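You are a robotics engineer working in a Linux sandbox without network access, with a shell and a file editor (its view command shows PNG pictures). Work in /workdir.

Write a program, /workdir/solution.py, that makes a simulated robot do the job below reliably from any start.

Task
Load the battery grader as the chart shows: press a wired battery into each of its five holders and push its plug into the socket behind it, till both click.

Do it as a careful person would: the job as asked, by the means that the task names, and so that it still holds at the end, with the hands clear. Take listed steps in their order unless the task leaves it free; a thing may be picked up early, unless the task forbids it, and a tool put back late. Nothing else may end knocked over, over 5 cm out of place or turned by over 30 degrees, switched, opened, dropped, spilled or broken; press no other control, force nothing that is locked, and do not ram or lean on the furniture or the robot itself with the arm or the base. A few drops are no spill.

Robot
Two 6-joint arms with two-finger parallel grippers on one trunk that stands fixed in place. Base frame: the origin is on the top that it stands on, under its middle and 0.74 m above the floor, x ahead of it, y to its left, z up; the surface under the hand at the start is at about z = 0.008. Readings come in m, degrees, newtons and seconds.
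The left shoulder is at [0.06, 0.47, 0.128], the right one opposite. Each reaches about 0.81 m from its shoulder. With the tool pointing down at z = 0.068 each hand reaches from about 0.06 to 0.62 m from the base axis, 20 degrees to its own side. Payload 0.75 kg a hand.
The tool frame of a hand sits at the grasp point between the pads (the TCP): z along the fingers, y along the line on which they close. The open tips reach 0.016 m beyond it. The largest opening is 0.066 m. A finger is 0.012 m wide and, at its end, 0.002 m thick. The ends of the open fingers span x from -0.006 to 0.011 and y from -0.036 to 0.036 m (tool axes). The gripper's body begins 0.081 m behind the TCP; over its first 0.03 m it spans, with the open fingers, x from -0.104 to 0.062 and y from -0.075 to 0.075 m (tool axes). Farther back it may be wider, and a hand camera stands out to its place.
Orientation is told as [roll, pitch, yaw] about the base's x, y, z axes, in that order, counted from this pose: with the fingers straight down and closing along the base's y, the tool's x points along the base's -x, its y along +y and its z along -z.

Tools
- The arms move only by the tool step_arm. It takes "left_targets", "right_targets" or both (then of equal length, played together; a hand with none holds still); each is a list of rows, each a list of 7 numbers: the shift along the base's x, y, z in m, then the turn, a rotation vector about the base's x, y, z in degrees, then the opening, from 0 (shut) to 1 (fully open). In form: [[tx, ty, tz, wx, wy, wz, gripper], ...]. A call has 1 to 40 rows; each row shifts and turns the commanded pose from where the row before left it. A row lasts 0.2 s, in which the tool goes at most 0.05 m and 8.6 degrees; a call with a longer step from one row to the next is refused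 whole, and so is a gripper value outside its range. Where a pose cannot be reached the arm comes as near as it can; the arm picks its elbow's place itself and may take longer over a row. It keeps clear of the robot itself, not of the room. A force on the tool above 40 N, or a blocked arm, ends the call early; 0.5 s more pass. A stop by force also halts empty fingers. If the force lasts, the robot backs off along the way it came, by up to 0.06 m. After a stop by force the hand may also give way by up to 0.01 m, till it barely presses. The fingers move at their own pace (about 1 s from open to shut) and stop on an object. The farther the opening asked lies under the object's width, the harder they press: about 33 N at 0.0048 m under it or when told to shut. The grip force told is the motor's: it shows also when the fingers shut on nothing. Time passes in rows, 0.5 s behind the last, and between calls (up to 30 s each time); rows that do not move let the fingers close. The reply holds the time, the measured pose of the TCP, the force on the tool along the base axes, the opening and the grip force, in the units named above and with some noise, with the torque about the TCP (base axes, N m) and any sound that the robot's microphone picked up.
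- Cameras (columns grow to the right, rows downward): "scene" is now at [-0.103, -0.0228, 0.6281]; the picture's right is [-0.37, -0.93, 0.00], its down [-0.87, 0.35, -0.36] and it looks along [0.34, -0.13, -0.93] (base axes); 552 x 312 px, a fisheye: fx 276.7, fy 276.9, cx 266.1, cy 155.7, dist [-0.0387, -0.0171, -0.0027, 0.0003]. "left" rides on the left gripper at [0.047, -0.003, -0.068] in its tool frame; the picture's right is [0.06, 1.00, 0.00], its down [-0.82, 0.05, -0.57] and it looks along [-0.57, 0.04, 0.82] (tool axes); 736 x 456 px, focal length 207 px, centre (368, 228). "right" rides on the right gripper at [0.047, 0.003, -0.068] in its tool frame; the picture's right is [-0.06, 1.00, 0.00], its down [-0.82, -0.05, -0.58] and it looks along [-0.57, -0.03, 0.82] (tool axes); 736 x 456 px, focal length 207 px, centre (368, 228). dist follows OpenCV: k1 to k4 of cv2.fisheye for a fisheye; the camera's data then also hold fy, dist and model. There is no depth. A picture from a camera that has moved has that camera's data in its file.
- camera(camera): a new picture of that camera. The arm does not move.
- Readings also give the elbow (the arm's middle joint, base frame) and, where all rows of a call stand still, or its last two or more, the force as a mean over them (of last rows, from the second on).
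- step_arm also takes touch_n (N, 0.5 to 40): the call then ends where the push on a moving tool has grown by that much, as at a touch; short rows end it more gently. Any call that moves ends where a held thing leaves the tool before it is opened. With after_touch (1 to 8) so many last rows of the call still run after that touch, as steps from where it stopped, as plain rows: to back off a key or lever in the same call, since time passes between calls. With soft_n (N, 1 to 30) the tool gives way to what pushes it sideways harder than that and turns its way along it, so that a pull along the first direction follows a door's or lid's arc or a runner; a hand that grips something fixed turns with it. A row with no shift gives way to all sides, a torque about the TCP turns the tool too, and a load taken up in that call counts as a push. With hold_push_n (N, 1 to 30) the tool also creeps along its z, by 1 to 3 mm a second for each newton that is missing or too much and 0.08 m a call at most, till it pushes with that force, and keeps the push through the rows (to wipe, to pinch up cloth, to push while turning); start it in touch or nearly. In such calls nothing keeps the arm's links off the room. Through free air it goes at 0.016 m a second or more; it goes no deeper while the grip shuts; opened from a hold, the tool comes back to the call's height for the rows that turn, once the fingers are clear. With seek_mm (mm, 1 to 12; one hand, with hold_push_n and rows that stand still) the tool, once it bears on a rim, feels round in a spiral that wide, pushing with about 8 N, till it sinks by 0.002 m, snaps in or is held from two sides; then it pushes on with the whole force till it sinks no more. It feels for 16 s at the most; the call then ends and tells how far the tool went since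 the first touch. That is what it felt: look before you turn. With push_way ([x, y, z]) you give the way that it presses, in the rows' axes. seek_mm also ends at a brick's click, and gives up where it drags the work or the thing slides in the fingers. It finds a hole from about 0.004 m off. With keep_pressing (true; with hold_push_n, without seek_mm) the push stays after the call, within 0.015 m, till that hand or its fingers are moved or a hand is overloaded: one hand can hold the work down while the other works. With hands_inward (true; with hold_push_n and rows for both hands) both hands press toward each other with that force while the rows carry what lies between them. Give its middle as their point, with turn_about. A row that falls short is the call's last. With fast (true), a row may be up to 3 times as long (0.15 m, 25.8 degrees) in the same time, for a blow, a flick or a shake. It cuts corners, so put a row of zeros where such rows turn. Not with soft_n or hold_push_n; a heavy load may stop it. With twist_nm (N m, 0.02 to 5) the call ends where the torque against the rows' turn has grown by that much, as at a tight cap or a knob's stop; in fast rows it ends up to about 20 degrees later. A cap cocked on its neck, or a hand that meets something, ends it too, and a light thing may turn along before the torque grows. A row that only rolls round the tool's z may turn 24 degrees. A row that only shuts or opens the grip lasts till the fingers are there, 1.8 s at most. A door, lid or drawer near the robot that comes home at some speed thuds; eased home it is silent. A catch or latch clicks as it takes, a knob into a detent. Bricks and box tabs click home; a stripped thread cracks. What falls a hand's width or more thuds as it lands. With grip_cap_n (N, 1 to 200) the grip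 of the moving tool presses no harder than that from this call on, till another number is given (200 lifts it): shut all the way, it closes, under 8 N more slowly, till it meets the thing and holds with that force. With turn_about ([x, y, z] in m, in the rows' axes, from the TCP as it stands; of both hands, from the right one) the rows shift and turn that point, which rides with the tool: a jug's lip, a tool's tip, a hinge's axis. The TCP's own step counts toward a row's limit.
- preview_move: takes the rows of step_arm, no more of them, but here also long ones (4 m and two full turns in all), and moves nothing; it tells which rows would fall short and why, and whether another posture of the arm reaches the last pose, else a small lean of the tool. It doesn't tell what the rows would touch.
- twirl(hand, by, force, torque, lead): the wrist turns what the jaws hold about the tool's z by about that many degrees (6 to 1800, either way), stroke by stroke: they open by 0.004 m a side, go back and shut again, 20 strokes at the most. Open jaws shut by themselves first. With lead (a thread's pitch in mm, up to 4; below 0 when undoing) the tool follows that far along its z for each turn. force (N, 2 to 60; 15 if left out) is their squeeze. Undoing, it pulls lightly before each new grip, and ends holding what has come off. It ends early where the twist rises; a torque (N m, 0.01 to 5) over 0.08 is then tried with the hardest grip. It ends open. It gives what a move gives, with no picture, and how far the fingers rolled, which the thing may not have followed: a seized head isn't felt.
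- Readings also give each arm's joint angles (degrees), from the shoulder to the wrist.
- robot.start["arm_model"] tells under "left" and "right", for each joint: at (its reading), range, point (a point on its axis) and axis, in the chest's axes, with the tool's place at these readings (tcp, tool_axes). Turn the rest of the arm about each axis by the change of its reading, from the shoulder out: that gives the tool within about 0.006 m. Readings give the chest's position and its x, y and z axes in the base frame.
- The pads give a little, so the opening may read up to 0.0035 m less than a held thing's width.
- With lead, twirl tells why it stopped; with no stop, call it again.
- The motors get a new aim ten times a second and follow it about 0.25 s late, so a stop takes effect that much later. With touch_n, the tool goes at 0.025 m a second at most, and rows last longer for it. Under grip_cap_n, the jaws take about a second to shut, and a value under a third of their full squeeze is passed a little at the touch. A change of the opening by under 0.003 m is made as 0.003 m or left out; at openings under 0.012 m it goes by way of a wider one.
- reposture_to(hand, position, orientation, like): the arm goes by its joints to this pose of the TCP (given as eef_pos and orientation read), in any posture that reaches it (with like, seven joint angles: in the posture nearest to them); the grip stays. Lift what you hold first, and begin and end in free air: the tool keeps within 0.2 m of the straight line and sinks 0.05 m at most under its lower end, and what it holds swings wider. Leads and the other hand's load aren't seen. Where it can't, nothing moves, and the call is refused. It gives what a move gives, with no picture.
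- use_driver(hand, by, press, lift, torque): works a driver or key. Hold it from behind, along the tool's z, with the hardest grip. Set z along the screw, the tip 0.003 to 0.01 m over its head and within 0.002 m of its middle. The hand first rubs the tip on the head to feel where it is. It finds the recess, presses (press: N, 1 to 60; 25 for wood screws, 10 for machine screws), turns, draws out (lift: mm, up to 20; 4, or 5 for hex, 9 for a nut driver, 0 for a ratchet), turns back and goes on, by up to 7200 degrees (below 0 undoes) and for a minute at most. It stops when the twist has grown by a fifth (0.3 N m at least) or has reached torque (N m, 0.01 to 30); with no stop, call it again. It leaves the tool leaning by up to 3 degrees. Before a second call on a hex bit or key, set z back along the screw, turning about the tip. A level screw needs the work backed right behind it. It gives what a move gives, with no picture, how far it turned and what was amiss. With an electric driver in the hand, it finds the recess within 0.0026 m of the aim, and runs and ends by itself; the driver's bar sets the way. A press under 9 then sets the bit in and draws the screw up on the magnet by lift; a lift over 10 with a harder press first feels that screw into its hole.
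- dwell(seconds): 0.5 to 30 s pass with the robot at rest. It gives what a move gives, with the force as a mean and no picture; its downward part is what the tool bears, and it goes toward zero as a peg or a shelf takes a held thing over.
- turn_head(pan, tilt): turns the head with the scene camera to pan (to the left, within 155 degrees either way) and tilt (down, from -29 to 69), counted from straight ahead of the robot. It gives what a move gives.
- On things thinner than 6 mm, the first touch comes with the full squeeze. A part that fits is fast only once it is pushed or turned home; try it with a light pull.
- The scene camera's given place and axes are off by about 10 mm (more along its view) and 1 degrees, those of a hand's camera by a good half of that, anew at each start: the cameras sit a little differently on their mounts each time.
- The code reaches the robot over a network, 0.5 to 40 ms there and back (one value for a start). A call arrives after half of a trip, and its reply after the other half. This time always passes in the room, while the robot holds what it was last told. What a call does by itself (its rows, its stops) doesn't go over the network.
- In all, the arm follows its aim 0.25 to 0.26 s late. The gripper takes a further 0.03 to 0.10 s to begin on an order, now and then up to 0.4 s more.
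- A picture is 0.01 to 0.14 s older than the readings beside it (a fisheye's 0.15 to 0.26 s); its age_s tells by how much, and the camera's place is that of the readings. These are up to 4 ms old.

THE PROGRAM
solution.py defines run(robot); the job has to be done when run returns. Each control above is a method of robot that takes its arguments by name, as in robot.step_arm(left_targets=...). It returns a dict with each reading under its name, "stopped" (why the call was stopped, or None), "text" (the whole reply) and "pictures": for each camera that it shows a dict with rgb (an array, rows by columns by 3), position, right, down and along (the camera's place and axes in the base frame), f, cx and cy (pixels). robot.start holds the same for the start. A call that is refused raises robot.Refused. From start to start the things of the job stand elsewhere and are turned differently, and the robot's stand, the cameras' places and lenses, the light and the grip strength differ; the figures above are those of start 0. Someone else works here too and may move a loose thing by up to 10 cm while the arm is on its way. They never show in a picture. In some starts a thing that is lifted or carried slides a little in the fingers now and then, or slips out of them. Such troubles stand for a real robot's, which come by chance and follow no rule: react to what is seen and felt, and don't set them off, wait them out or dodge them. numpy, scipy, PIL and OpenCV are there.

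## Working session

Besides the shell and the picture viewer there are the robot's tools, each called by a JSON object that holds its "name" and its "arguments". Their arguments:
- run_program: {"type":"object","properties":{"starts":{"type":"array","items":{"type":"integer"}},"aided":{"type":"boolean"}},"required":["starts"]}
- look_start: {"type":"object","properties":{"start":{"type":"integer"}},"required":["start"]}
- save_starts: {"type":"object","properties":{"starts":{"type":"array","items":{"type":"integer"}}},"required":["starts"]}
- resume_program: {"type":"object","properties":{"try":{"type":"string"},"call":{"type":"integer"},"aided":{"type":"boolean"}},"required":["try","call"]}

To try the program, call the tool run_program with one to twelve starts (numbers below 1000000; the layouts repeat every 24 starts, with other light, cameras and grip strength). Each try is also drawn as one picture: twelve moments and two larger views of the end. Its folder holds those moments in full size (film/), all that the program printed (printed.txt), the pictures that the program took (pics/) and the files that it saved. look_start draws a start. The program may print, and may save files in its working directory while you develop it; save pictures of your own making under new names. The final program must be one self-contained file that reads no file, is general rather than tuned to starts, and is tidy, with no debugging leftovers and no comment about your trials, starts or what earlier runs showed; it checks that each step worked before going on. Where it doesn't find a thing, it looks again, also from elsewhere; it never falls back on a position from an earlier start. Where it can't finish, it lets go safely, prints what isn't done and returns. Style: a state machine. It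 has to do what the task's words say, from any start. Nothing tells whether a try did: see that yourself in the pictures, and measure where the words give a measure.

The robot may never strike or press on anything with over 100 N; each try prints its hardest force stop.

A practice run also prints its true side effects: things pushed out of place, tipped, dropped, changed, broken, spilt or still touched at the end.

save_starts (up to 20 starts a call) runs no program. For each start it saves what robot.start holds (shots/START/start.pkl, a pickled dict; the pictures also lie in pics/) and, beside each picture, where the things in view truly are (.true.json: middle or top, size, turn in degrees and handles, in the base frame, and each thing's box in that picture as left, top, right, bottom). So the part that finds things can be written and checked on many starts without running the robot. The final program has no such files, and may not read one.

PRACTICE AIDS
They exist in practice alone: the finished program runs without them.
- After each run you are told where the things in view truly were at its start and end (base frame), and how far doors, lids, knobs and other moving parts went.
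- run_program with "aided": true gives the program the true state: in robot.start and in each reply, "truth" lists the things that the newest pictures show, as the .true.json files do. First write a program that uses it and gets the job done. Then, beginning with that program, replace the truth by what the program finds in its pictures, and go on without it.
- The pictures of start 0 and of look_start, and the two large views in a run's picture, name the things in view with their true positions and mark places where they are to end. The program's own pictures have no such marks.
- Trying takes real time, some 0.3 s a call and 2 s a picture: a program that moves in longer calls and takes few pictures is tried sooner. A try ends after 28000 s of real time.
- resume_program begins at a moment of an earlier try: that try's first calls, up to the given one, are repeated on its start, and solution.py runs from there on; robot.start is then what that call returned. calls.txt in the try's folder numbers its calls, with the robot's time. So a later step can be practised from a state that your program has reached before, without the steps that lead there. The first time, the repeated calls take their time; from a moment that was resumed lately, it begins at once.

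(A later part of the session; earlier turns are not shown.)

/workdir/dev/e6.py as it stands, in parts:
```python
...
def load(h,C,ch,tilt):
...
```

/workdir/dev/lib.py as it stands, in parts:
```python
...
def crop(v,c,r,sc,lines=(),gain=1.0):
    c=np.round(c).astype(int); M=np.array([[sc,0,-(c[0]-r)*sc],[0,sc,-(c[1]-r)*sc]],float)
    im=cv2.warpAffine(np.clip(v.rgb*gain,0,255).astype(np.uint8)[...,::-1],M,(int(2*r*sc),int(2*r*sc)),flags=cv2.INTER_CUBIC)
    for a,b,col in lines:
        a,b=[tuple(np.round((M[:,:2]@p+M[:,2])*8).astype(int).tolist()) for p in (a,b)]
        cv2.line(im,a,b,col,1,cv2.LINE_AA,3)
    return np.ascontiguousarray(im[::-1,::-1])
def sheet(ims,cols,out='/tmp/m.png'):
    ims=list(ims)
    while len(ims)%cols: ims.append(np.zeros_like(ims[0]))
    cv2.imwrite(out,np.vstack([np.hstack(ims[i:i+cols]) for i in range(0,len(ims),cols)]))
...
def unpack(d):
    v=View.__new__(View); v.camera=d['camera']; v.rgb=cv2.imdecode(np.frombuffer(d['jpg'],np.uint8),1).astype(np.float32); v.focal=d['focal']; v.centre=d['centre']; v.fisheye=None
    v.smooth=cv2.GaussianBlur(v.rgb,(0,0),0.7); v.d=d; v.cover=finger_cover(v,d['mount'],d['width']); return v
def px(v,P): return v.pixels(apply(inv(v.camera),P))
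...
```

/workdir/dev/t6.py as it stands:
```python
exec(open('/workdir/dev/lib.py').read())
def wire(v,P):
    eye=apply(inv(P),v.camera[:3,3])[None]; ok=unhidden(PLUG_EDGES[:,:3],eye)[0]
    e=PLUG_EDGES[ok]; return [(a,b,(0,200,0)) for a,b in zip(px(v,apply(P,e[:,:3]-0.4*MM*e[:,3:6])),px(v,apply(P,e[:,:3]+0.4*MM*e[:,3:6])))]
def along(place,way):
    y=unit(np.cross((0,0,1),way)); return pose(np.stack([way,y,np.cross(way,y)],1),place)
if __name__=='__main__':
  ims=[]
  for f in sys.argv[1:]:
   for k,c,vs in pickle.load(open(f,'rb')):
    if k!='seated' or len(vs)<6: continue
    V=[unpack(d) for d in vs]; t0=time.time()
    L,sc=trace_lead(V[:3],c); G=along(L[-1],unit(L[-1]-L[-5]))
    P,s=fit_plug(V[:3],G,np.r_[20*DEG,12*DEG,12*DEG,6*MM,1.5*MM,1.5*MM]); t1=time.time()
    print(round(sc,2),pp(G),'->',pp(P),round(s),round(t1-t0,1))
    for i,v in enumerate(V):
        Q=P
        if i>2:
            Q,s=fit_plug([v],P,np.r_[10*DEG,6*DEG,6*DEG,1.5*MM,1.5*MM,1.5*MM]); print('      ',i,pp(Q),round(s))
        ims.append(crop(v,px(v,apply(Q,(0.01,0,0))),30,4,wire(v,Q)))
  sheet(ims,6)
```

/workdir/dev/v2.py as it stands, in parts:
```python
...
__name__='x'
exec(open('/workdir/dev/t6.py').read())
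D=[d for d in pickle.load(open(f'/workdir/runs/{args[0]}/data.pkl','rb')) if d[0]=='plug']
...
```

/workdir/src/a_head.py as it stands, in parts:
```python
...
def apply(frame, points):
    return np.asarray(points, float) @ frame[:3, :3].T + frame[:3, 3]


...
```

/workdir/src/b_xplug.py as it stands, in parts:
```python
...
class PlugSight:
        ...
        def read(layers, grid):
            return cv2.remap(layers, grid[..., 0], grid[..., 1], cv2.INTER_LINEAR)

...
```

{"name": "run_program", "arguments": {"starts": [5,1,2,9]}}

```text
start 5: the program ran to its end; ended at 468 s after 436 calls; force stops 0; side effects: none; picture: runs/030_start5/film.png
truly, at the start (base frame, m): red battery lead middle [0.345, 0.331, 0.003]; wired battery middle [0.245, 0.332, 0.009], turned -94.0 degrees; white lead plug middle [0.424, 0.318, 0.004], turned -94.0 degrees; red battery lead middle [0.39, 0.27, 0.003]; wired battery middle [0.29, 0.267, 0.009], turned -83.0 degrees; white lead plug middle [0.468, 0.288, 0.004], turned -83.0 degrees; red battery lead middle [0.307, 0.158, 0.003]; wired battery middle [0.232, 0.091, 0.009], turned -53.0 degrees; white lead plug middle [0.376, 0.199, 0.004], turned -53.0 degrees; red battery lead middle [0.279, -0.335, 0.003]; wired battery middle [0.192, -0.285, 0.009], turned -114.0 degrees; white lead plug middle [0.355, -0.36, 0.004], turned -114.0 degrees; red battery lead middle [0.318, -0.431, 0.003]; wired battery middle [0.219, -0.449, 0.009], turned -85.0 degrees; white lead plug middle [0.398, -0.433, 0.004], turned -85.0 degrees; loading chart middle [0.669, -0.08, 0.133], turned -90.0 degrees
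truly, at the end (base frame, m): red battery lead middle [0.402, 0.069, 0.021]; wired battery middle [0.331, 0.052, 0.021], turned -90.0 degrees; white lead plug middle [0.45, 0.052, 0.034], turned -89.0 degrees; red battery lead middle [0.407, -0.016, 0.017]; wired battery middle [0.331, -0.014, 0.021], turned -90.0 degrees; white lead plug middle [0.439, 0.026, 0.015], turned -54.0 degrees; red battery lead middle [0.402, -0.062, 0.021]; wired battery middle [0.331, -0.08, 0.021], turned -90.0 degrees; white lead plug middle [0.45, -0.08, 0.034], turned -90.0 degrees; red battery lead middle [0.402, -0.163, 0.02]; wired battery middle [0.33, -0.146, 0.021], turned -90.0 degrees; white lead plug middle [0.444, -0.126, 0.015], turned -48.0 degrees; red battery lead middle [0.403, -0.194, 0.021]; wired battery middle [0.331, -0.212, 0.021], turned -90.0 degrees; white lead plug middle [0.45, -0.212, 0.034], turned -91.0 degrees; loading chart middle [0.669, -0.08, 0.133], turned -90.0 degrees
0.6] F [-1.7 -0.9 -1.3] w 0.0109 g 32.6 n 306
FIND_PLUG 309 right 1
    plug 3 0.56 [ 150.8 -127.7   77.1] [  1.7 -29.1   1.4] 156
PICK_PLUG 318 right 4
    pregrasp [ 150.5 -128.3   77.3] [  3.7 -28.3   1. ] 120
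    pregrasp [ 149.9 -128.2   77.2] [ -0.9 -29.8   1.6] 129
CARRY_PLUG 329 right 4
    held plug True 60 [-1.6643 -0.0647 -0.0585] [ 0.1  0.  -0.3] [ 0.1  5.  -0.2] 24 at [-21.3  -2.5   8.2] [-0.8  5.1 -0.6]
PUSH_PLUG 331 right 4
    held plug True 59 [-1.6657 -0.2894 -0.6962] [ 0.5 -0.  -0.5] [ 0.2  4.1 -0.4] 24 at [-14.2   2.8  -1.6] [ 0.4 -0.8 -0.2]
    held plug True 52 [-0.0209 -0.4556 -0.7194] [ 0.6 -0.  -0.6] [ 0.2  4.5 -0.3] 24 at [-7.5  0.3 -0.4] [0.6 0.4 0.2]
   [352] ['heard: snap']
    0:(-9.6 0.4 -0.6|2) 0:(-9.6 0.4 -0.6|1) 1:(-8.2 -0.2 0.3|1) 3:(-6.9 -0.7 0.8|4) 6:(-4.8 -0.6 0.6|8) 10:(-3.6 -0.5 0.7|12) 13:(-2.2 -0.1 0.7|13) 16:(0.7 -0.4 0.5|15)
    held plug True 52 [ 0.6922 -0.2739 -0.3302] [ 0.5 -0.  -0.3] [ 0.2  8.2 -0.3] 24 at [1.1 0.6 0.6] [-0.1  4.1  0.2]
FIND_PLUG 357 right 4
    plug 3 0.57 [150.2 -75.4  77.1] [ -5.5 -27.2   2.1] 139
PICK_PLUG 367 right 3
    pregrasp [148.6 -75.1  76.8] [ -6.4 -25.1  -1.7] 105
    pregrasp [147.8 -75.   76.9] [ -5.3 -23.1  -2.2] 93
CARRY_PLUG 380 right 3
    held plug True 75 [-0.407   0.0234  0.015 ] [ 1.1 -0.2 -1. ] [ 0.1 -0.7  0.1] 18 at [-19.9  -1.2   8. ] [-0.3 -0.5 -0.1]
SETBACK the plug is not seen between the fingers
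    right tip [ 95.7 -67.1  38. ] rot [ -0.3 -29.8  -0.3] F [-1.9 -1.3  0.1] w 0.0109 g 33.2 n 382
FIND_PLUG 385 right 3
    plug 3 0.56 [147.7   5.5  79.4] [  6.6 -29.   -1.7] 155
PICK_PLUG 394 right 2
    pregrasp [148.1   5.9  78.5] [  3.6 -26.   -3.7] 90
    pregrasp [148.2   5.9  78.9] [  1.7 -28.4  -6. ] 73
CARRY_PLUG 405 right 2
    held plug True 86 [-0.1656  0.2241 -0.0455] [-0.7 -0.   0.1] [-0.  -2.3  0.1] 21 at [-21.8  -2.5   0.1] [-0.6 -1.7 -0.7]
PUSH_PLUG 407 right 2
    held plug True 90 [-0.3574  0.1624 -0.3826] [-0.5  0.  -0. ] [-0.  -0.2  0.1] 24 at [-12.2  -0.   -0.6] [0.5 1.8 0. ]
    held plug True 93 [-0.2318  0.0314 -0.3505] [-0.4 -0.  -0.1] [ 0.  -0.1  0.1] 24 at [-9.2 -0.4 -0.1] [ 0.3  0.3 -0.2]
   [431] ['heard: snap']
    0:(-7.7 0.1 0.7|2) 0:(-7.0 0.2 0.2|3) 1:(-6.6 0.6 -0.0|3) 3:(-6.2 0.7 0.0|5) 6:(-5.2 0.7 -0.0|7) 10:(-4.9 0.4 -0.0|15) 13:(-4.6 0.1 -0.1|15) 16:(-4.5 -0.0 -0.1|21) 19:(-4.3 -0.3 -0.2|24) 22:(1.1 -1.0 -0.1|21)
    held plug True 93 [-0.4824 -0.0056 -0.4874] [-0.3 -0.  -0.2] [0.1 3.3 0. ] 24 at [ 1.   0.1 -0.2] [-0.3  3.5 -0.3]

start 1: the program ran to its end; ended at 470 s after 433 calls; force stops 0; side effects: none; picture: runs/030_start1/film.png
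truly, at the start (base frame, m): red battery lead middle [0.389, 0.429, 0.003]; wired battery middle [0.289, 0.429, 0.009], turned -94.0 degrees; white lead plug middle [0.468, 0.416, 0.004], turned -94.0 degrees; red battery lead middle [0.316, 0.286, 0.003]; wired battery middle [0.22, 0.314, 0.009], turned -101.0 degrees; white lead plug middle [0.396, 0.279, 0.004], turned -101.0 degrees; red battery lead middle [0.411, 0.225, 0.003]; wired battery middle [0.312, 0.21, 0.009], turned -86.0 degrees; white lead plug middle [0.491, 0.223, 0.004], turned -86.0 degrees; red battery lead middle [0.284, -0.231, 0.008]; wired battery middle [0.274, -0.221, 0.009], turned 53.0 degrees; white lead plug middle [0.359, -0.251, 0.004], turned -95.0 degrees; red battery lead middle [0.306, -0.394, 0.003]; wired battery middle [0.22, -0.444, 0.009], turned -65.0 degrees; white lead plug middle [0.382, -0.368, 0.004], turned -65.0 degrees; loading chart middle [0.656, -0.015, 0.133], turned -89.0 degrees
truly, at the end (base frame, m): red battery lead middle [0.401, 0.12, 0.02]; wired battery middle [0.33, 0.102, 0.021], turned -90.0 degrees; white lead plug middle [0.45, 0.102, 0.034], turned -93.0 degrees; red battery lead middle [0.404, 0.019, 0.02]; wired battery middle [0.33, 0.036, 0.021], turned -90.0 degrees; white lead plug middle [0.45, 0.036, 0.034], turned -89.0 degrees; red battery lead middle [0.403, -0.014, 0.019]; wired battery middle [0.331, -0.03, 0.021], turned -90.0 degrees; white lead plug middle [0.443, -0.049, 0.015], turned -125.0 degrees; red battery lead middle [0.343, -0.104, 0.019]; wired battery middle [0.329, -0.096, 0.021], turned 90.0 degrees; white lead plug middle [0.421, -0.092, 0.012], turned -73.0 degrees; red battery lead middle [0.403,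 -0.145, 0.021]; wired battery middle [0.331, -0.162, 0.021], turned -90.0 degrees; white lead plug middle [0.45, -0.162, 0.034], turned -90.0 degrees; loading chart middle [0.656, -0.015, 0.133], turned -89.0 degrees
 -0.2] 24 at [ 1.7  0.1 -0.9] [ 0.   3.2 -0.2]
FIND_PLUG 316 left 1
    plug 3 0.52 [ 150.8 -124.3   77.1] [  3.8 -28.6   1.8] 148
PICK_PLUG 327 right 4
    pregrasp [ 150.1 -124.8   77.1] [  4.2 -24.5   1.7] 104
    pregrasp [ 150.3 -124.8   77.7] [  2.6 -24.1   2.6] 106
CARRY_PLUG 337 right 4
    held plug True 65 [-0.6764  0.0204  0.214 ] [ 0.6  0.1 -0.8] [-0.1 -1.   0. ] 24 at [-22.    2.    8.4] [ 0.2 -0.4  0.2]
PUSH_PLUG 339 right 4
    held plug True 55 [ 0.296   0.0664 -0.4736] [ 0.9  0.1 -1. ] [-0.1 -1.8  0.2] 24 at [-10.8   0.6  -0.2] [ 0.3 -0.3  0.1]
    held plug True 56 [-0.0215 -0.0379 -0.525 ] [ 1.1  0.1 -1.2] [-0.2 -2.4  0.2] 23 at [-10.   -1.3  -4.4] [-0.  -0.3 -0.3]
   [361] ['heard: snap']
    0:(-7.4 -0.6 0.0|2) 0:(-7.4 -0.6 0.0|2) 1:(-7.1 -0.5 0.1|2) 3:(-6.3 -0.8 0.1|4) 6:(-5.0 -0.7 0.0|9) 10:(-4.7 -0.6 0.1|10) 13:(-2.6 -0.7 0.2|13) 16:(0.6 -0.6 0.4|14)
    held plug True 55 [ 0.0685 -0.0721 -0.7358] [ 1.2 -0.  -1.2] [-0.2  2.8  0.2] 24 at [ 0.8 -0.  -0.2] [-0.4  4.8  0.3]
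FIND_PLUG 366 right 4
    plug 3 -0.17 [  81.4 -101.    52.9] [-140.8  -56.   -36.4] 13
SETBACK the plug is not in sight
    right tip [ 90.6 -96.9 121.6] rot [  4.4 -19.   24.9] F [2.9 2.6 0.4] w 0.0661 g 0.0 n 376
FIND_PLUG 379 right 3
    plug 3 0.53 [153.1   8.8  76.2] [  4.3 -28.    0.3] 135
PICK_PLUG 388 right 2
    pregrasp [150.3   8.1  77.2] [  3.7 -24.5   0.8] 121
    pregrasp [148.9   8.5  77.4] [  3.2 -24.6   2.6] 130
CARRY_PLUG 400 right 2
    held plug True 67 [-0.6524  0.1109 -0.4816] [1.  0.  0.7] [ 0.  -1.2 -0.1] 22 at [-21.6   1.2   1.2] [ 0.4 -0.6 -0.4]
PUSH_PLUG 402 right 2
    held plug True 70 [-0.366   0.2791 -0.2855] [1.7 0.1 0.3] [ 0.  -1.5 -0.3] 23 at [-12.   -0.5  -0.5] [-0.2  0.  -0.3]
    held plug True 72 [-0.3497  0.1622 -0.1797] [ 2.5  0.2 -0.1] [ 0.1 -1.8 -0.4] 24 at [-9.7 -0.  -0.4] [ 0.   0.1 -0.7]
   [428] ['stopped in row 2 (right hand): the arm was blocked; the commanded pose is now the measured one']
    0:(-9.2 -1.4 -3.9|1) 0:(-9.2 -1.4 -3.9|1) 1:(-6.1 -2.5 -2.1|1) 3:(-6.1 -2.1 -2.1|6) 6:(-6.1 -2.2 -2.1|10) 10:(-6.1 -2.3 -2.1|12) 13:(-6.2 -2.5 -1.7|17) 16:(-6.2 -2.6 -1.7|20) 19:(-6.2 -2.7 -1.6|23) 22:(-6.2 -2.9 -1.6|28) 24:(-6.2 -3.0 -1.6|31) 26:(-6.1 -1.4 -1.6|-1)
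    held plug True 74 [-0.2661  0.2623 -0.4554] [ 2.8  0.1 -0.4] [ 0.1 -1.2 -0.5] 24 at [-5.8 -0.2  1.6] [-0.9  1.5 -0.6]
SETBACK the plug did not click into its socket
    right tip [107.9  -0.4  30.7] rot [ -0.3 -27.3  -1. ] F [-4.6 -4.7  0.2] w 0.011 g 28.3 n 430

start 2: the program ran to its end; ended at 431 s after 393 calls; force stops 0; side effects: none; picture: runs/030_start2/film.png
truly, at the start (base frame, m): red battery lead middle [0.308, 0.378, 0.003]; wired battery middle [0.208, 0.382, 0.009], turned -96.0 degrees; white lead plug middle [0.387, 0.362, 0.004], turned -96.0 degrees; red battery lead middle [0.3, 0.28, 0.003]; wired battery middle [0.207, 0.317, 0.009], turned -106.0 degrees; white lead plug middle [0.379, 0.267, 0.004], turned -106.0 degrees; red battery lead middle [0.369, 0.23, 0.003]; wired battery middle [0.27, 0.245, 0.009], turned -103.0 degrees; white lead plug middle [0.445, 0.203, 0.004], turned -103.0 degrees; red battery lead middle [0.284, -0.257, 0.006]; wired battery middle [0.229, -0.251, 0.009], turned -8.0 degrees; white lead plug middle [0.348, -0.302, 0.004], turned -80.0 degrees; red battery lead middle [0.435, -0.415, 0.003]; wired battery middle [0.336, -0.43, 0.009], turned -86.0 degrees; white lead plug middle [0.515, -0.419, 0.004], turned -86.0 degrees; loading chart middle [0.669, -0.025, 0.133], turned -89.0 degrees
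truly, at the end (base frame, m): red battery lead middle [0.409, 0.106, 0.017]; wired battery middle [0.331, 0.102, 0.021], turned -90.0 degrees; white lead plug middle [0.444, 0.063, 0.014], turned -134.0 degrees; red battery lead middle [0.408, 0.036, 0.022]; wired battery middle [0.33, 0.036, 0.021], turned -90.0 degrees; white lead plug middle [0.442, 0.077, 0.026], turned -57.0 degrees; red battery lead middle [0.424, -0.019, 0.041]; wired battery middle [0.33, -0.03, 0.021], turned -90.0 degrees; red battery lead middle [0.342, -0.156, 0.015]; wired battery middle [0.33, -0.096, 0.022], turned -90.0 degrees; white lead plug middle [0.334, -0.232, 0.005], turned -136.0 degrees; red battery lead middle [0.402, -0.145, 0.021]; wired battery middle [0.33, -0.162, 0.022], turned -90.0 degrees; white lead plug middle [0.45, -0.162, 0.034], turned -90.0 degrees; loading chart middle [0.669, -0.025, 0.133], turned -89.0 degrees
n 273
FIND_PLUG 276 left 0
    plug 3 0.67 [149.2  62.4  77.8] [  0.6 -25.6  -1.3] 133
PICK_PLUG 285 left 1
    pregrasp [151.2  63.   76.7] [  2.  -23.7  -1.7] 113
    pregrasp [151.2  63.2  76.6] [  2.5 -23.4  -0.9] 120
CARRY_PLUG 297 left 1
    held plug True 75 [-0.9571 -0.1771 -1.0641] [ 0.6  0.2 -0.5] [-0.2 -2.6 -0. ] 24 at [-20.7  -1.1  11.5] [ 0.  -2.5 -0.2]
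PUSH_PLUG 299 left 1
    held plug True 63 [-0.7282  0.0811 -0.8175] [ 0.8  0.2 -0.6] [-0.2 -2.9 -0.3] 24 at [-11.4   0.3   0.4] [-0.1 -0.5 -0.2]
    held plug True 63 [-0.6909  0.0508 -0.9081] [ 0.8  0.3 -0.6] [-0.2 -2.9 -0.4] 24 at [-9.1 -0.7  0.7] [-0.   0.   0.2]
   [323] ['stopped in row 2 (left hand): the arm was blocked; the commanded pose is now the measured one']
    0:(-8.5 0.7 -1.2|1) 0:(-8.5 0.7 -1.2|1) 1:(-5.1 1.7 0.5|4) 3:(-5.2 1.1 1.1|9) 6:(-4.9 0.4 1.5|11) 10:(-4.9 0.2 1.4|16) 13:(-5.0 0.1 1.4|17) 16:(-5.0 0.0 1.4|22) 19:(-5.2 -0.2 1.5|24) 22:(-5.1 -0.3 1.5|24) 24:(-5.1 -0.4 1.5|28) 26:(-5.2 0.0 1.5|1)
    held plug True 73 [-0.8203 -0.1213 -0.918 ] [ 0.5  0.3 -0.4] [-0.1 -2.7 -0.4] 24 at [-5.6  0.5  2.1] [ 0.3  0.6 -0.1]
SETBACK the plug did not click into its socket
    left tip [110.4  66.3  31. ] rot [  0.4 -26.7   0.4] F [ 0.8 -2.7 -0.9] w 0.0107 g 26.7 n 325
FIND_PLUG 328 left 1
    plug 3 0.52 [ 152.  -128.2   75.9] [  0.7 -26.8   0.8] 152
PICK_PLUG 338 right 4
    pregrasp [ 153.3 -128.3   76.4] [ -0.5 -22.1   3. ] 137
    pregrasp [ 152.  -127.9   76.8] [  0.8 -21.7   1.2] 145
CARRY_PLUG 350 right 4
    held plug True 48 [-0.1873 -0.6932 -0.402 ] [ 1.4 -0.1 -1.3] [ 0.1 -1.2  0.1] 24 at [-17.4  -6.5   4.7] [-0.2 -0.8 -0.3]
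PUSH_PLUG 352 right 4
    held plug True 43 [-0.5216 -0.547  -0.21  ] [ 1.5 -0.1 -1.3] [-0.  -1.5  0.1] 24 at [-11.8  -0.4   0.4] [-0.2 -0.4 -0.5]
    held plug True 44 [ 0.1124 -0.5301 -0.3427] [ 1.6 -0.1 -1.5] [-0.  -1.9 -0. ] 24 at [-8.6  0.1 -0.6] [ 0.2 -0.4 -0.2]
   [372] ['heard: snap']
    0:(-7.7 -0.6 -0.1|3) 0:(-7.7 -0.6 -0.1|2) 1:(-5.6 -1.4 0.2|2) 3:(-5.0 -0.7 0.1|6) 6:(-4.2 -0.2 0.2|8) 10:(-1.4 -0.1 0.0|9) 13:(1.5 -0.4 -0.1|13)
    held plug True 52 [-0.0306 -0.1708 -0.6044] [ 1.6 -0.2 -1.1] [-0.   5.6  0.1] 24 at [1.3 0.  0.3] [-0.1  7.6  0. ]
FIND_PLUG 377 right 4
    plug 3 0.1 [  -7.5 -184.9    7.8] [-90.3  29.3 -32.8] 74
PICK_PLUG 387 right 3
    pregrasp [  -7.8 -186.9    8.5] [-86.1  28.9 -34. ] 6
SETBACK the plug is no longer where it was
    right tip [  -1.9 -193.1   22.9] rot [-22.5  17.9 -72.6] F [0.9 1.3 0.7] w 0.03 g 0.0 n 390

start 9: the program ran to its end; ended at 471 s after 417 calls; force stops 0; side effects: none; picture: runs/030_start9/film.png
truly, at the start (base frame, m): red battery lead middle [0.379, 0.262, 0.006]; wired battery middle [0.285, 0.301, 0.009], turned -105.0 degrees; white lead plug middle [0.454, 0.226, 0.004], turned -113.0 degrees; red battery lead middle [0.353, 0.264, 0.003]; wired battery middle [0.256, 0.24, 0.009], turned -71.0 degrees; white lead plug middle [0.425, 0.3, 0.004], turned -71.0 degrees; red battery lead middle [0.232, 0.204, 0.005]; wired battery middle [0.175, 0.156, 0.009], turned 8.0 degrees; white lead plug middle [0.315, 0.208, 0.004], turned -85.0 degrees; red battery lead middle [0.21, -0.311, 0.003]; wired battery middle [0.121, -0.265, 0.009], turned -112.0 degrees; white lead plug middle [0.287, -0.332, 0.004], turned -112.0 degrees; red battery lead middle [0.368, -0.399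, 0.003]; wired battery middle [0.293, -0.466, 0.009], turned -53.0 degrees; white lead plug middle [0.436, -0.358, 0.004], turned -53.0 degrees; loading chart middle [0.608, -0.043, 0.133], turned -90.0 degrees
truly, at the end (base frame, m): red battery lead middle [0.353, 0.059, 0.024]; wired battery middle [0.281, 0.052, 0.021], turned -90.0 degrees; white lead plug middle [0.4, 0.052, 0.034], turned -89.0 degrees; red battery lead middle [0.352, -0.031, 0.02]; wired battery middle [0.28, -0.014, 0.021], turned -90.0 degrees; white lead plug middle [0.4, -0.014, 0.034], turned -91.0 degrees; red battery lead middle [0.342, -0.107, 0.017]; wired battery middle [0.28, -0.08, 0.021], turned -90.0 degrees; white lead plug middle [0.393, -0.084, 0.018], turned -79.0 degrees; red battery lead middle [0.366, -0.116, 0.016]; wired battery middle [0.28, -0.146, 0.021], turned -90.0 degrees; white lead plug middle [0.397, -0.046, 0.013], turned -24.0 degrees; red battery lead middle [0.349, -0.159, 0.027]; wired battery middle [0.281, -0.212, 0.021], turned -90.0 degrees; white lead plug middle [0.396, -0.103, 0.018], turned -26.0 degrees; loading chart middle [0.608, -0.043, 0.133], turned -90.0 degrees
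355  0.116 ] [ 0.8 -0.1  0.1] [ 0.3 -2.2  0.1] 24 at [-11.6   0.5  -0.1] [-0.  -0.6 -0.1]
    held plug True 71 [-0.127   0.1147  0.1765] [ 1.  -0.2 -0. ] [ 0.4 -2.2  0.1] 24 at [-8.6  0.5 -0.4] [ 0.2  0.2 -0. ]
   [322] ['heard: snap']
    0:(-8.8 0.2 0.2|2) 0:(-8.8 0.2 0.3|2) 1:(-6.9 -0.7 -0.3|1) 3:(-5.8 -0.7 -0.3|5) 6:(-4.8 -0.8 -0.5|9) 10:(-4.1 -0.1 -0.3|14) 13:(-3.8 0.0 -0.2|15) 16:(-1.9 0.3 -0.1|15) 19:(1.2 0.2 -0.2|19)
    held plug True 69 [-0.1916  0.2903 -0.0763] [ 1.1 -0.2 -0.1] [0.5 2.1 0.3] 24 at [ 1.1  0.2 -0.4] [-0.2  4.1  0.1]
FIND_PLUG 327 right 1
    plug 3 0.48 [ 150.3 -124.    77.9] [  3.2 -26.4  -1.5] 130
PICK_PLUG 337 right 4
    pregrasp [ 150.4 -124.8   77.1] [  1.3 -25.1  -4.2] 85
    pregrasp [ 151.3 -124.6   77.1] [  2.5 -24.    0.9] 86
CARRY_PLUG 347 right 4
    held plug True 68 [-1.8485  0.1253  0.4708] [-0.8 -0.1 -0.3] [-0.  -0.6  0. ] 24 at [-20.   -1.5   8.1] [-0.9 -1.8 -0.4]
PUSH_PLUG 349 right 4
    held plug True 64 [-0.6322  0.0137 -0.4421] [-1.  -0.  -0.1] [-0.1 -1.1  0.1] 24 at [-11.2   0.2  -0.9] [ 0.3 -0.2  0.2]
    held plug True 55 [-1.3943 -0.2179 -0.2009] [-1.   0.  -0.1] [-0.2 -0.9  0.2] 24 at [-11.    0.1   0.3] [-0.6  0.2 -0.2]
    0:(-7.8 2.6 -0.3|5) 0:(-7.8 2.7 -0.3|6) 1:(-7.8 3.4 -1.1|6) 3:(-7.8 3.4 -1.2|6) 6:(-7.8 3.5 -1.2|12) 10:(-7.8 3.5 -1.2|14) 13:(-7.8 3.5 -1.2|20) 16:(-7.8 3.5 -1.2|23) 19:(-7.8 3.5 -1.2|27) 22:(-7.8 3.5 -1.2|28) 24:(-7.7 3.5 -1.2|30) 26:(-7.7 3.6 -1.2|37) 28:(-7.5 3.5 -1.1|38) 30:(-7.2 3.2 -1.0|37)
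    held plug True 55 [-1.3332 -0.082  -0.3718] [-1.5  0.  -0.3] [-0.1 -0.5  0. ] 24 at [-7.6  3.9 -1.1] [-0.7  0.5  0.5]
SETBACK the plug did not click into its socket
    right tip [ 110.5 -128.2   28. ] rot [  0.3 -28.9  -0.7] F [-0.8 -0.3  0.5] w 0.0109 g 31.1 n 378
FIND_PLUG 381 right 4
    plug 3 0.21 [  61.7 -135.8  -40.4] [-65.8  69.8  -5.4] -4
SETBACK the plug is not in sight
    right tip [ 88.4 -97.1 120.7] rot [  4.8 -19.   24.6] F [1.9 2.2 0.1] w 0.066 g 0.1 n 390
FIND_PLUG 393 right 3
    plug 3 0.52 [  55.2 -131.6   15.5] [-78.2   5.7   2.5] 110
PICK_PLUG 402 right 2
    pregrasp [  54.7 -132.1   15.7] [-80.    6.1   0.7] 57
    pregrasp [  54.3 -132.1   12.9] [-81.6   0.   -2.6] 69
CARRY_PLUG 412 right 2
    held plug True 66 [-0.2033  0.1863 -0.2608] [ 1.   0.2 -3.3] [-0.2 -0.  -0.1] 10 at [-15.1  -5.4  -7.2] [-1.3  2.1  0.5]
SETBACK the plug is not seen between the fingers
    right tip [100.5  -5.8  24.8] rot [  0.2 -27.9  -1.3] F [ 1.7  3.9 -1. ] w 0.0109 g 27.3 n 414
```

```bash
cd /workdir; for s in 5 1 2 9; do echo == $s; grep -n 'SETBACK\|  cell \|^    0:' runs/030_start$s/printed.txt | cut -c1-250 | head -16; done
```

```text
== 5
5:    cell 2 [-97.8 171.9   7. ] [36.9  1.4 -0.1] [0.57 0.  ] [ 0.041  0.273 -0.003]
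10:    0:(1.7 -2.0 12.3|-0) 0:(1.7 -2.0 12.3|0) 3:(1.2 -0.1 7.0|2) 7:(1.3 0.0 6.4|10) 11:(0.9 -0.2 2.5|12) 15:(0.6 -0.3 1.2|20)
13:    cell 2 [-138.1 -205.     6. ] [-24.4   1.    0. ] [0.5 0. ] [ 0.017 -0.277 -0.002]
18:    0:(0.4 -0.3 10.4|1) 0:(0.4 0.3 9.5|2) 3:(0.2 0.3 7.1|5) 7:(-0.1 0.3 4.5|9) 11:(-0.7 0.1 1.0|15)
21:    cell 2 [-40.1 346.8   6.4] [7.1 1.1 0.1] [0.54 0.  ] [ 0.129  0.367 -0.003]
26:    0:(0.5 0.1 7.6|2) 0:(0.6 0.0 7.2|6) 3:(1.0 0.1 4.6|3) 7:(0.7 0.0 1.6|8)
29:    cell 2 [-110.7 -369.6    7.9] [5.6 1.3 0.1] [0.47 0.  ] [ 0.059 -0.354 -0.003]
36:    0:(0.7 -0.3 9.8|2) 0:(0.8 -0.2 9.3|3) 3:(0.8 0.1 7.9|7) 7:(0.5 -0.1 5.3|9) 11:(-0.3 0.1 1.7|11)
39:    cell 2 [-84.3 411.9   6.2] [-4.1  1.5 -0.1] [0.58 0.  ] [ 0.085  0.398 -0.001]
44:    0:(1.4 0.1 7.7|5) 0:(1.4 -0.0 7.0|8) 3:(1.5 -0.1 6.5|9) 7:(1.0 0.0 3.4|7) 11:(0.6 0.1 1.5|14)
56:    0:(-6.5 0.1 -0.1|1) 0:(-5.7 0.8 -0.3|2) 1:(-4.1 1.5 0.1|4) 3:(-3.9 0.9 -0.5|5) 6:(-3.4 0.6 -1.0|6) 10:(-0.6 -0.2 -0.9|11) 13:(2.6 -0.2 -0.9|15)
69:    0:(-8.3 0.4 5.0|3) 0:(-7.3 -0.0 5.1|4) 1:(-6.6 0.2 5.0|4) 3:(-6.6 0.4 5.1|7) 6:(-6.6 0.4 5.1|10) 10:(-6.6 0.3 5.1|13) 13:(-6.5 0.2 5.1|18) 16:(-6.6 0.0 5.0|21) 19:(-6.6 -0.1 5.0|26) 22:(-6.6 -0.1 5.0|24) 24:(-6.3 1.3 5.3|-2)
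71:SETBACK the plug did not click into its socket
84:    0:(-9.6 0.4 -0.6|2) 0:(-9.6 0.4 -0.6|1) 1:(-8.2 -0.2 0.3|1) 3:(-6.9 -0.7 0.8|4) 6:(-4.8 -0.6 0.6|8) 10:(-3.6 -0.5 0.7|12) 13:(-2.2 -0.1 0.7|13) 16:(0.7 -0.4 0.5|15)
93:SETBACK the plug is not seen between the fingers
106:    0:(-7.7 0.1 0.7|2) 0:(-7.0 0.2 0.2|3) 1:(-6.6 0.6 -0.0|3) 3:(-6.2 0.7 0.0|5) 6:(-5.2 0.7 -0.0|7) 10:(-4.9 0.4 -0.0|15) 13:(-4.6 0.1 -0.1|15) 16:(-4.5 -0.0 -0.1|21) 19:(-4.3 -0.3 -0.2|24) 22:(1.1 -1.0 -0.1|21)
== 1
5:    cell 2 [ -56.6 -191.4    9.7] [-37.4  -0.4  -0. ] [0.15 0.  ] [-0.071 -0.192  0.011]
10:    0:(0.5 0.0 12.2|0) 0:(0.5 0.0 12.2|0) 3:(-0.4 -0.5 9.2|2) 7:(-1.7 -0.0 7.3|7) 11:(-2.3 0.1 3.8|7) 15:(-2.4 0.1 1.4|16)
13:    cell 2 [-17.5 240.6   6.8] [4.2 0.9 0. ] [0.52 0.  ] [ 0.153  0.252 -0.003]
18:    0:(0.7 0.3 7.2|6) 0:(1.0 0.1 6.4|8) 3:(1.1 0.2 6.3|12) 7:(0.9 0.4 5.4|11) 11:(0.5 0.6 1.5|16)
21:    cell 2 [-109.1  345.2    6.3] [-11.4   0.5   0. ] [0.52 0.  ] [ 0.058  0.311 -0.001]
26:    0:(0.1 0.2 9.1|2) 0:(0.1 0.1 8.4|4) 3:(0.5 0.3 6.9|6) 7:(0.1 0.4 2.8|8) 11:(0.1 0.4 1.5|18)
29:    cell 2 [-111.4 -414.7    9.8] [25.2  1.2 -0.1] [0.48 0.  ] [ 0.044 -0.343 -0.002]
36:    0:(0.4 0.2 8.4|4) 0:(0.5 -0.0 7.5|7) 3:(0.4 0.3 6.3|7) 7:(0.2 0.2 3.9|8) 11:(-0.0 -0.1 0.9|14)
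39:    cell 2 [-40.8 458.9   5.5] [-3.6  0.9  0. ] [0.53 0.  ] [ 0.129  0.446 -0.001]
44:    0:(-0.8 0.2 9.2|0) 0:(-0.5 -0.1 8.5|3) 3:(-0.1 -0.2 7.7|5) 7:(-0.3 0.3 4.4|7) 11:(-0.4 0.2 1.4|13)
56:    0:(-9.5 -1.3 0.8|3) 0:(-9.5 -1.3 0.8|4) 1:(-9.5 -1.3 0.7|5) 3:(-9.6 -1.4 0.8|7) 6:(-9.5 -1.2 0.8|9) 10:(-8.8 -0.7 1.1|13) 13:(-8.6 -0.6 1.1|17) 16:(-8.6 -0.7 1.1|22) 19:(-3.4 -0.2 1.2|19)
69:    0:(-6.5 -0.6 -0.8|1) 0:(-6.5 -0.5 -0.9|1) 1:(-6.4 -0.6 -0.8|2) 3:(-4.4 0.6 -0.8|4) 6:(-4.2 0.4 -0.8|8) 10:(-2.6 -0.4 -0.7|8) 13:(1.4 -0.6 -0.5|10)
82:    0:(-7.4 -0.6 0.0|2) 0:(-7.4 -0.6 0.0|2) 1:(-7.1 -0.5 0.1|2) 3:(-6.3 -0.8 0.1|4) 6:(-5.0 -0.7 0.0|9) 10:(-4.7 -0.6 0.1|10) 13:(-2.6 -0.7 0.2|13) 16:(0.6 -0.6 0.4|14)
86:SETBACK the plug is not in sight
99:    0:(-9.2 -1.4 -3.9|1) 0:(-9.2 -1.4 -3.9|1) 1:(-6.1 -2.5 -2.1|1) 3:(-6.1 -2.1 -2.1|6) 6:(-6.1 -2.2 -2.1|10) 10:(-6.1 -2.3 -2.1|12) 13:(-6.2 -2.5 -1.7|17) 16:(-6.2 -2.6 -1.7|20) 19:(-6.2 -2.7 -1.6|23) 22:(-6.2 -2.9 -1.6|28) 24:(-6.2 -3.0 -1.6|31)
101:SETBACK the plug did not click into its socket
== 2
5:    cell 2 [-101.1 -221.     8.7] [82.3  0.  -0. ] [ 0.44 -0.  ] [ 0.007 -0.277  0.   ]
10:    0:(0.1 -0.3 10.3|2) 0:(0.1 -0.2 9.8|0) 3:(-0.1 -0.2 8.3|2) 7:(-0.5 0.1 6.2|7) 11:(-1.0 -0.0 1.9|11)
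13:    cell 2 [-59.5 274.8   5.8] [-13.1   0.9   0. ] [0.59 0.  ] [ 0.108  0.234 -0.003]
18:    0:(-0.2 0.3 7.7|5) 0:(0.2 0.0 5.7|8) 3:(0.0 0.3 3.4|7) 7:(0.0 0.2 1.0|9)
21:    cell 2 [-123.   346.9    6.7] [-16.3  -0.8  -0.1] [0.58 0.  ] [ 0.04   0.299 -0.002]
26:    0:(0.1 0.0 8.5|2) 0:(0.4 -0.1 7.7|5) 3:(-0.0 0.0 4.7|6) 7:(-0.2 -0.1 2.2|7) 11:(-0.3 0.1 1.1|15)
29:    cell 2 [   5.8 -399.8    6.2] [3.8 1.3 0. ] [0.52 0.  ] [ 0.173 -0.391  0.002]
34:    0:(1.9 0.1 11.4|1) 0:(2.1 0.2 11.4|1) 3:(1.1 -0.1 9.3|1) 7:(0.8 -0.1 7.3|7) 11:(0.4 -0.1 3.7|9) 15:(0.1 -0.1 1.6|18)
37:    cell 2 [-121.4  412.3    6.7] [-6.2  1.1 -0.1] [0.57 0.  ] [ 0.047  0.391 -0.001]
43:    0:(1.4 0.2 7.8|1) 0:(1.7 0.0 7.0|8) 3:(1.7 0.1 6.7|7) 7:(1.2 0.1 4.4|7) 11:(0.8 0.1 1.4|12)
55:    0:(-7.9 0.2 -0.2|1) 0:(-7.9 0.2 -0.2|1) 1:(-4.4 1.1 1.4|1) 3:(-4.2 -0.5 0.7|6) 6:(-4.2 -0.7 0.7|9) 10:(-4.2 -0.8 0.6|16) 13:(-4.1 -1.2 0.7|19) 16:(-4.1 -1.2 0.7|23) 19:(-4.1 -1.3 0.7|26) 22:(-4.1 -1.4 0.7|28) 24:(-4.1 -1.5 0.7|32) 26:(-4.0 -1.
57:SETBACK the plug did not click into its socket
70:    0:(-8.5 0.7 -1.2|1) 0:(-8.5 0.7 -1.2|1) 1:(-5.1 1.7 0.5|4) 3:(-5.2 1.1 1.1|9) 6:(-4.9 0.4 1.5|11) 10:(-4.9 0.2 1.4|16) 13:(-5.0 0.1 1.4|17) 16:(-5.0 0.0 1.4|22) 19:(-5.2 -0.2 1.5|24) 22:(-5.1 -0.3 1.5|24) 24:(-5.1 -0.4 1.5|28) 26:(-5.2 0.0 1.5
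72:SETBACK the plug did not click into its socket
85:    0:(-7.7 -0.6 -0.1|3) 0:(-7.7 -0.6 -0.1|2) 1:(-5.6 -1.4 0.2|2) 3:(-5.0 -0.7 0.1|6) 6:(-4.2 -0.2 0.2|8) 10:(-1.4 -0.1 0.0|9) 13:(1.5 -0.4 -0.1|13)
91:SETBACK the plug is no longer where it was
== 9
5:    cell 2 [-159.3 -184.5    5.8] [-22.    1.3   0. ] [0.42 0.  ] [-0.002 -0.248 -0.002]
10:    0:(0.1 0.1 9.5|0) 0:(0.4 0.2 9.1|1) 3:(0.5 0.2 7.9|6) 7:(0.1 0.3 6.7|6) 11:(-0.4 -0.1 3.8|9) 15:(-0.8 -0.0 0.9|16)
13:    cell 2 [-105.5  237.7    4.7] [97.6 -0.3 -0. ] [-0.18  0.41] [ 0.026  0.287 -0.002]
18:    0:(0.3 -0.6 11.2|-1) 0:(0.5 -1.3 11.4|-0) 3:(-0.3 -0.1 9.5|0) 7:(-0.6 -0.0 5.7|5) 11:(-0.8 0.1 1.4|11)
21:    cell 2 [-14.8 323.3   6.2] [19.8  0.4 -0. ] [0.51 0.  ] [ 0.137  0.376 -0.003]
26:    0:(0.1 0.1 7.6|4) 0:(0.1 0.1 7.1|5) 3:(0.3 0.4 5.6|6) 7:(-0.2 0.4 3.0|7) 11:(-0.3 0.2 1.2|12)
29:    cell 2 [  7.6 388.2   5. ] [-15.2  -0.4  -0. ] [0.58 0.  ] [0.166 0.312 0.002]
34:    0:(1.4 1.0 10.2|0) 0:(1.4 0.1 9.2|2) 3:(1.4 0.2 8.3|6) 7:(0.7 0.0 4.5|7) 11:(0.5 -0.1 1.5|15)
37:    cell 2 [  13.6 -386.6    6.9] [37.4  0.3  0. ] [0.51 0.  ] [ 0.15  -0.283 -0.003]
42:    0:(0.3 0.5 9.4|1) 0:(0.6 0.4 8.8|3) 3:(0.7 0.4 7.7|6) 7:(0.6 0.2 6.5|12) 11:(0.3 0.4 3.5|10) 15:(-0.1 0.2 0.8|16)
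54:    0:(-7.9 0.2 0.1|2) 0:(-7.9 0.2 0.2|2) 1:(-6.9 0.6 -0.7|2) 3:(-5.8 0.5 -0.8|4) 6:(-4.8 0.2 -0.8|7) 10:(-4.6 0.1 -0.8|9) 13:(-2.7 -0.3 -0.5|12) 16:(1.2 -0.4 -0.8|13)
67:    0:(-8.8 0.2 0.2|2) 0:(-8.8 0.2 0.3|2) 1:(-6.9 -0.7 -0.3|1) 3:(-5.8 -0.7 -0.3|5) 6:(-4.8 -0.8 -0.5|9) 10:(-4.1 -0.1 -0.3|14) 13:(-3.8 0.0 -0.2|15) 16:(-1.9 0.3 -0.1|15) 19:(1.2 0.2 -0.2|19)
79:    0:(-7.8 2.6 -0.3|5) 0:(-7.8 2.7 -0.3|6) 1:(-7.8 3.4 -1.1|6) 3:(-7.8 3.4 -1.2|6) 6:(-7.8 3.5 -1.2|12) 10:(-7.8 3.5 -1.2|14) 13:(-7.8 3.5 -1.2|20) 16:(-7.8 3.5 -1.2|23) 19:(-7.8 3.5 -1.2|27) 22:(-7.8 3.5 -1.2|28) 24:(-7.7 3.5 -1.2|30) 26:(-7.7 3
81:SETBACK the plug did not click into its socket
85:SETBACK the plug is not in sight
94:SETBACK the plug is not seen between the fingers
```

```bash
cd /workdir && cat > /tmp/a.py <<'E'
__name__='x'
exec(open('/workdir/dev/t6.py').read())
ims=[]
for s,idx in ((5,[4,9]),(1,[-6,-4,-2,-1]),(2,[0,1,2,3,5,7]),(9,[-4,-3,-2])):
    D=[d for d in pickle.load(open(f'/workdir/runs/030_start{s}/data.pkl','rb')) if d[0]=='held']
    for i in idx:
        tag,P,vs=D[min(i,len(D)-1)]; v=unpack(vs[0]); im=crop(v,px(v,apply(P,(0.01,0,0))),38,5,wire(v,P),1.5); cv2.putText(im,f'{s}/{i}',(5,20),0,0.7,(0,255,255),2); ims.append(im)
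sheet(ims,5)
E
python3 /tmp/a.py
```

```text
(no output)
```

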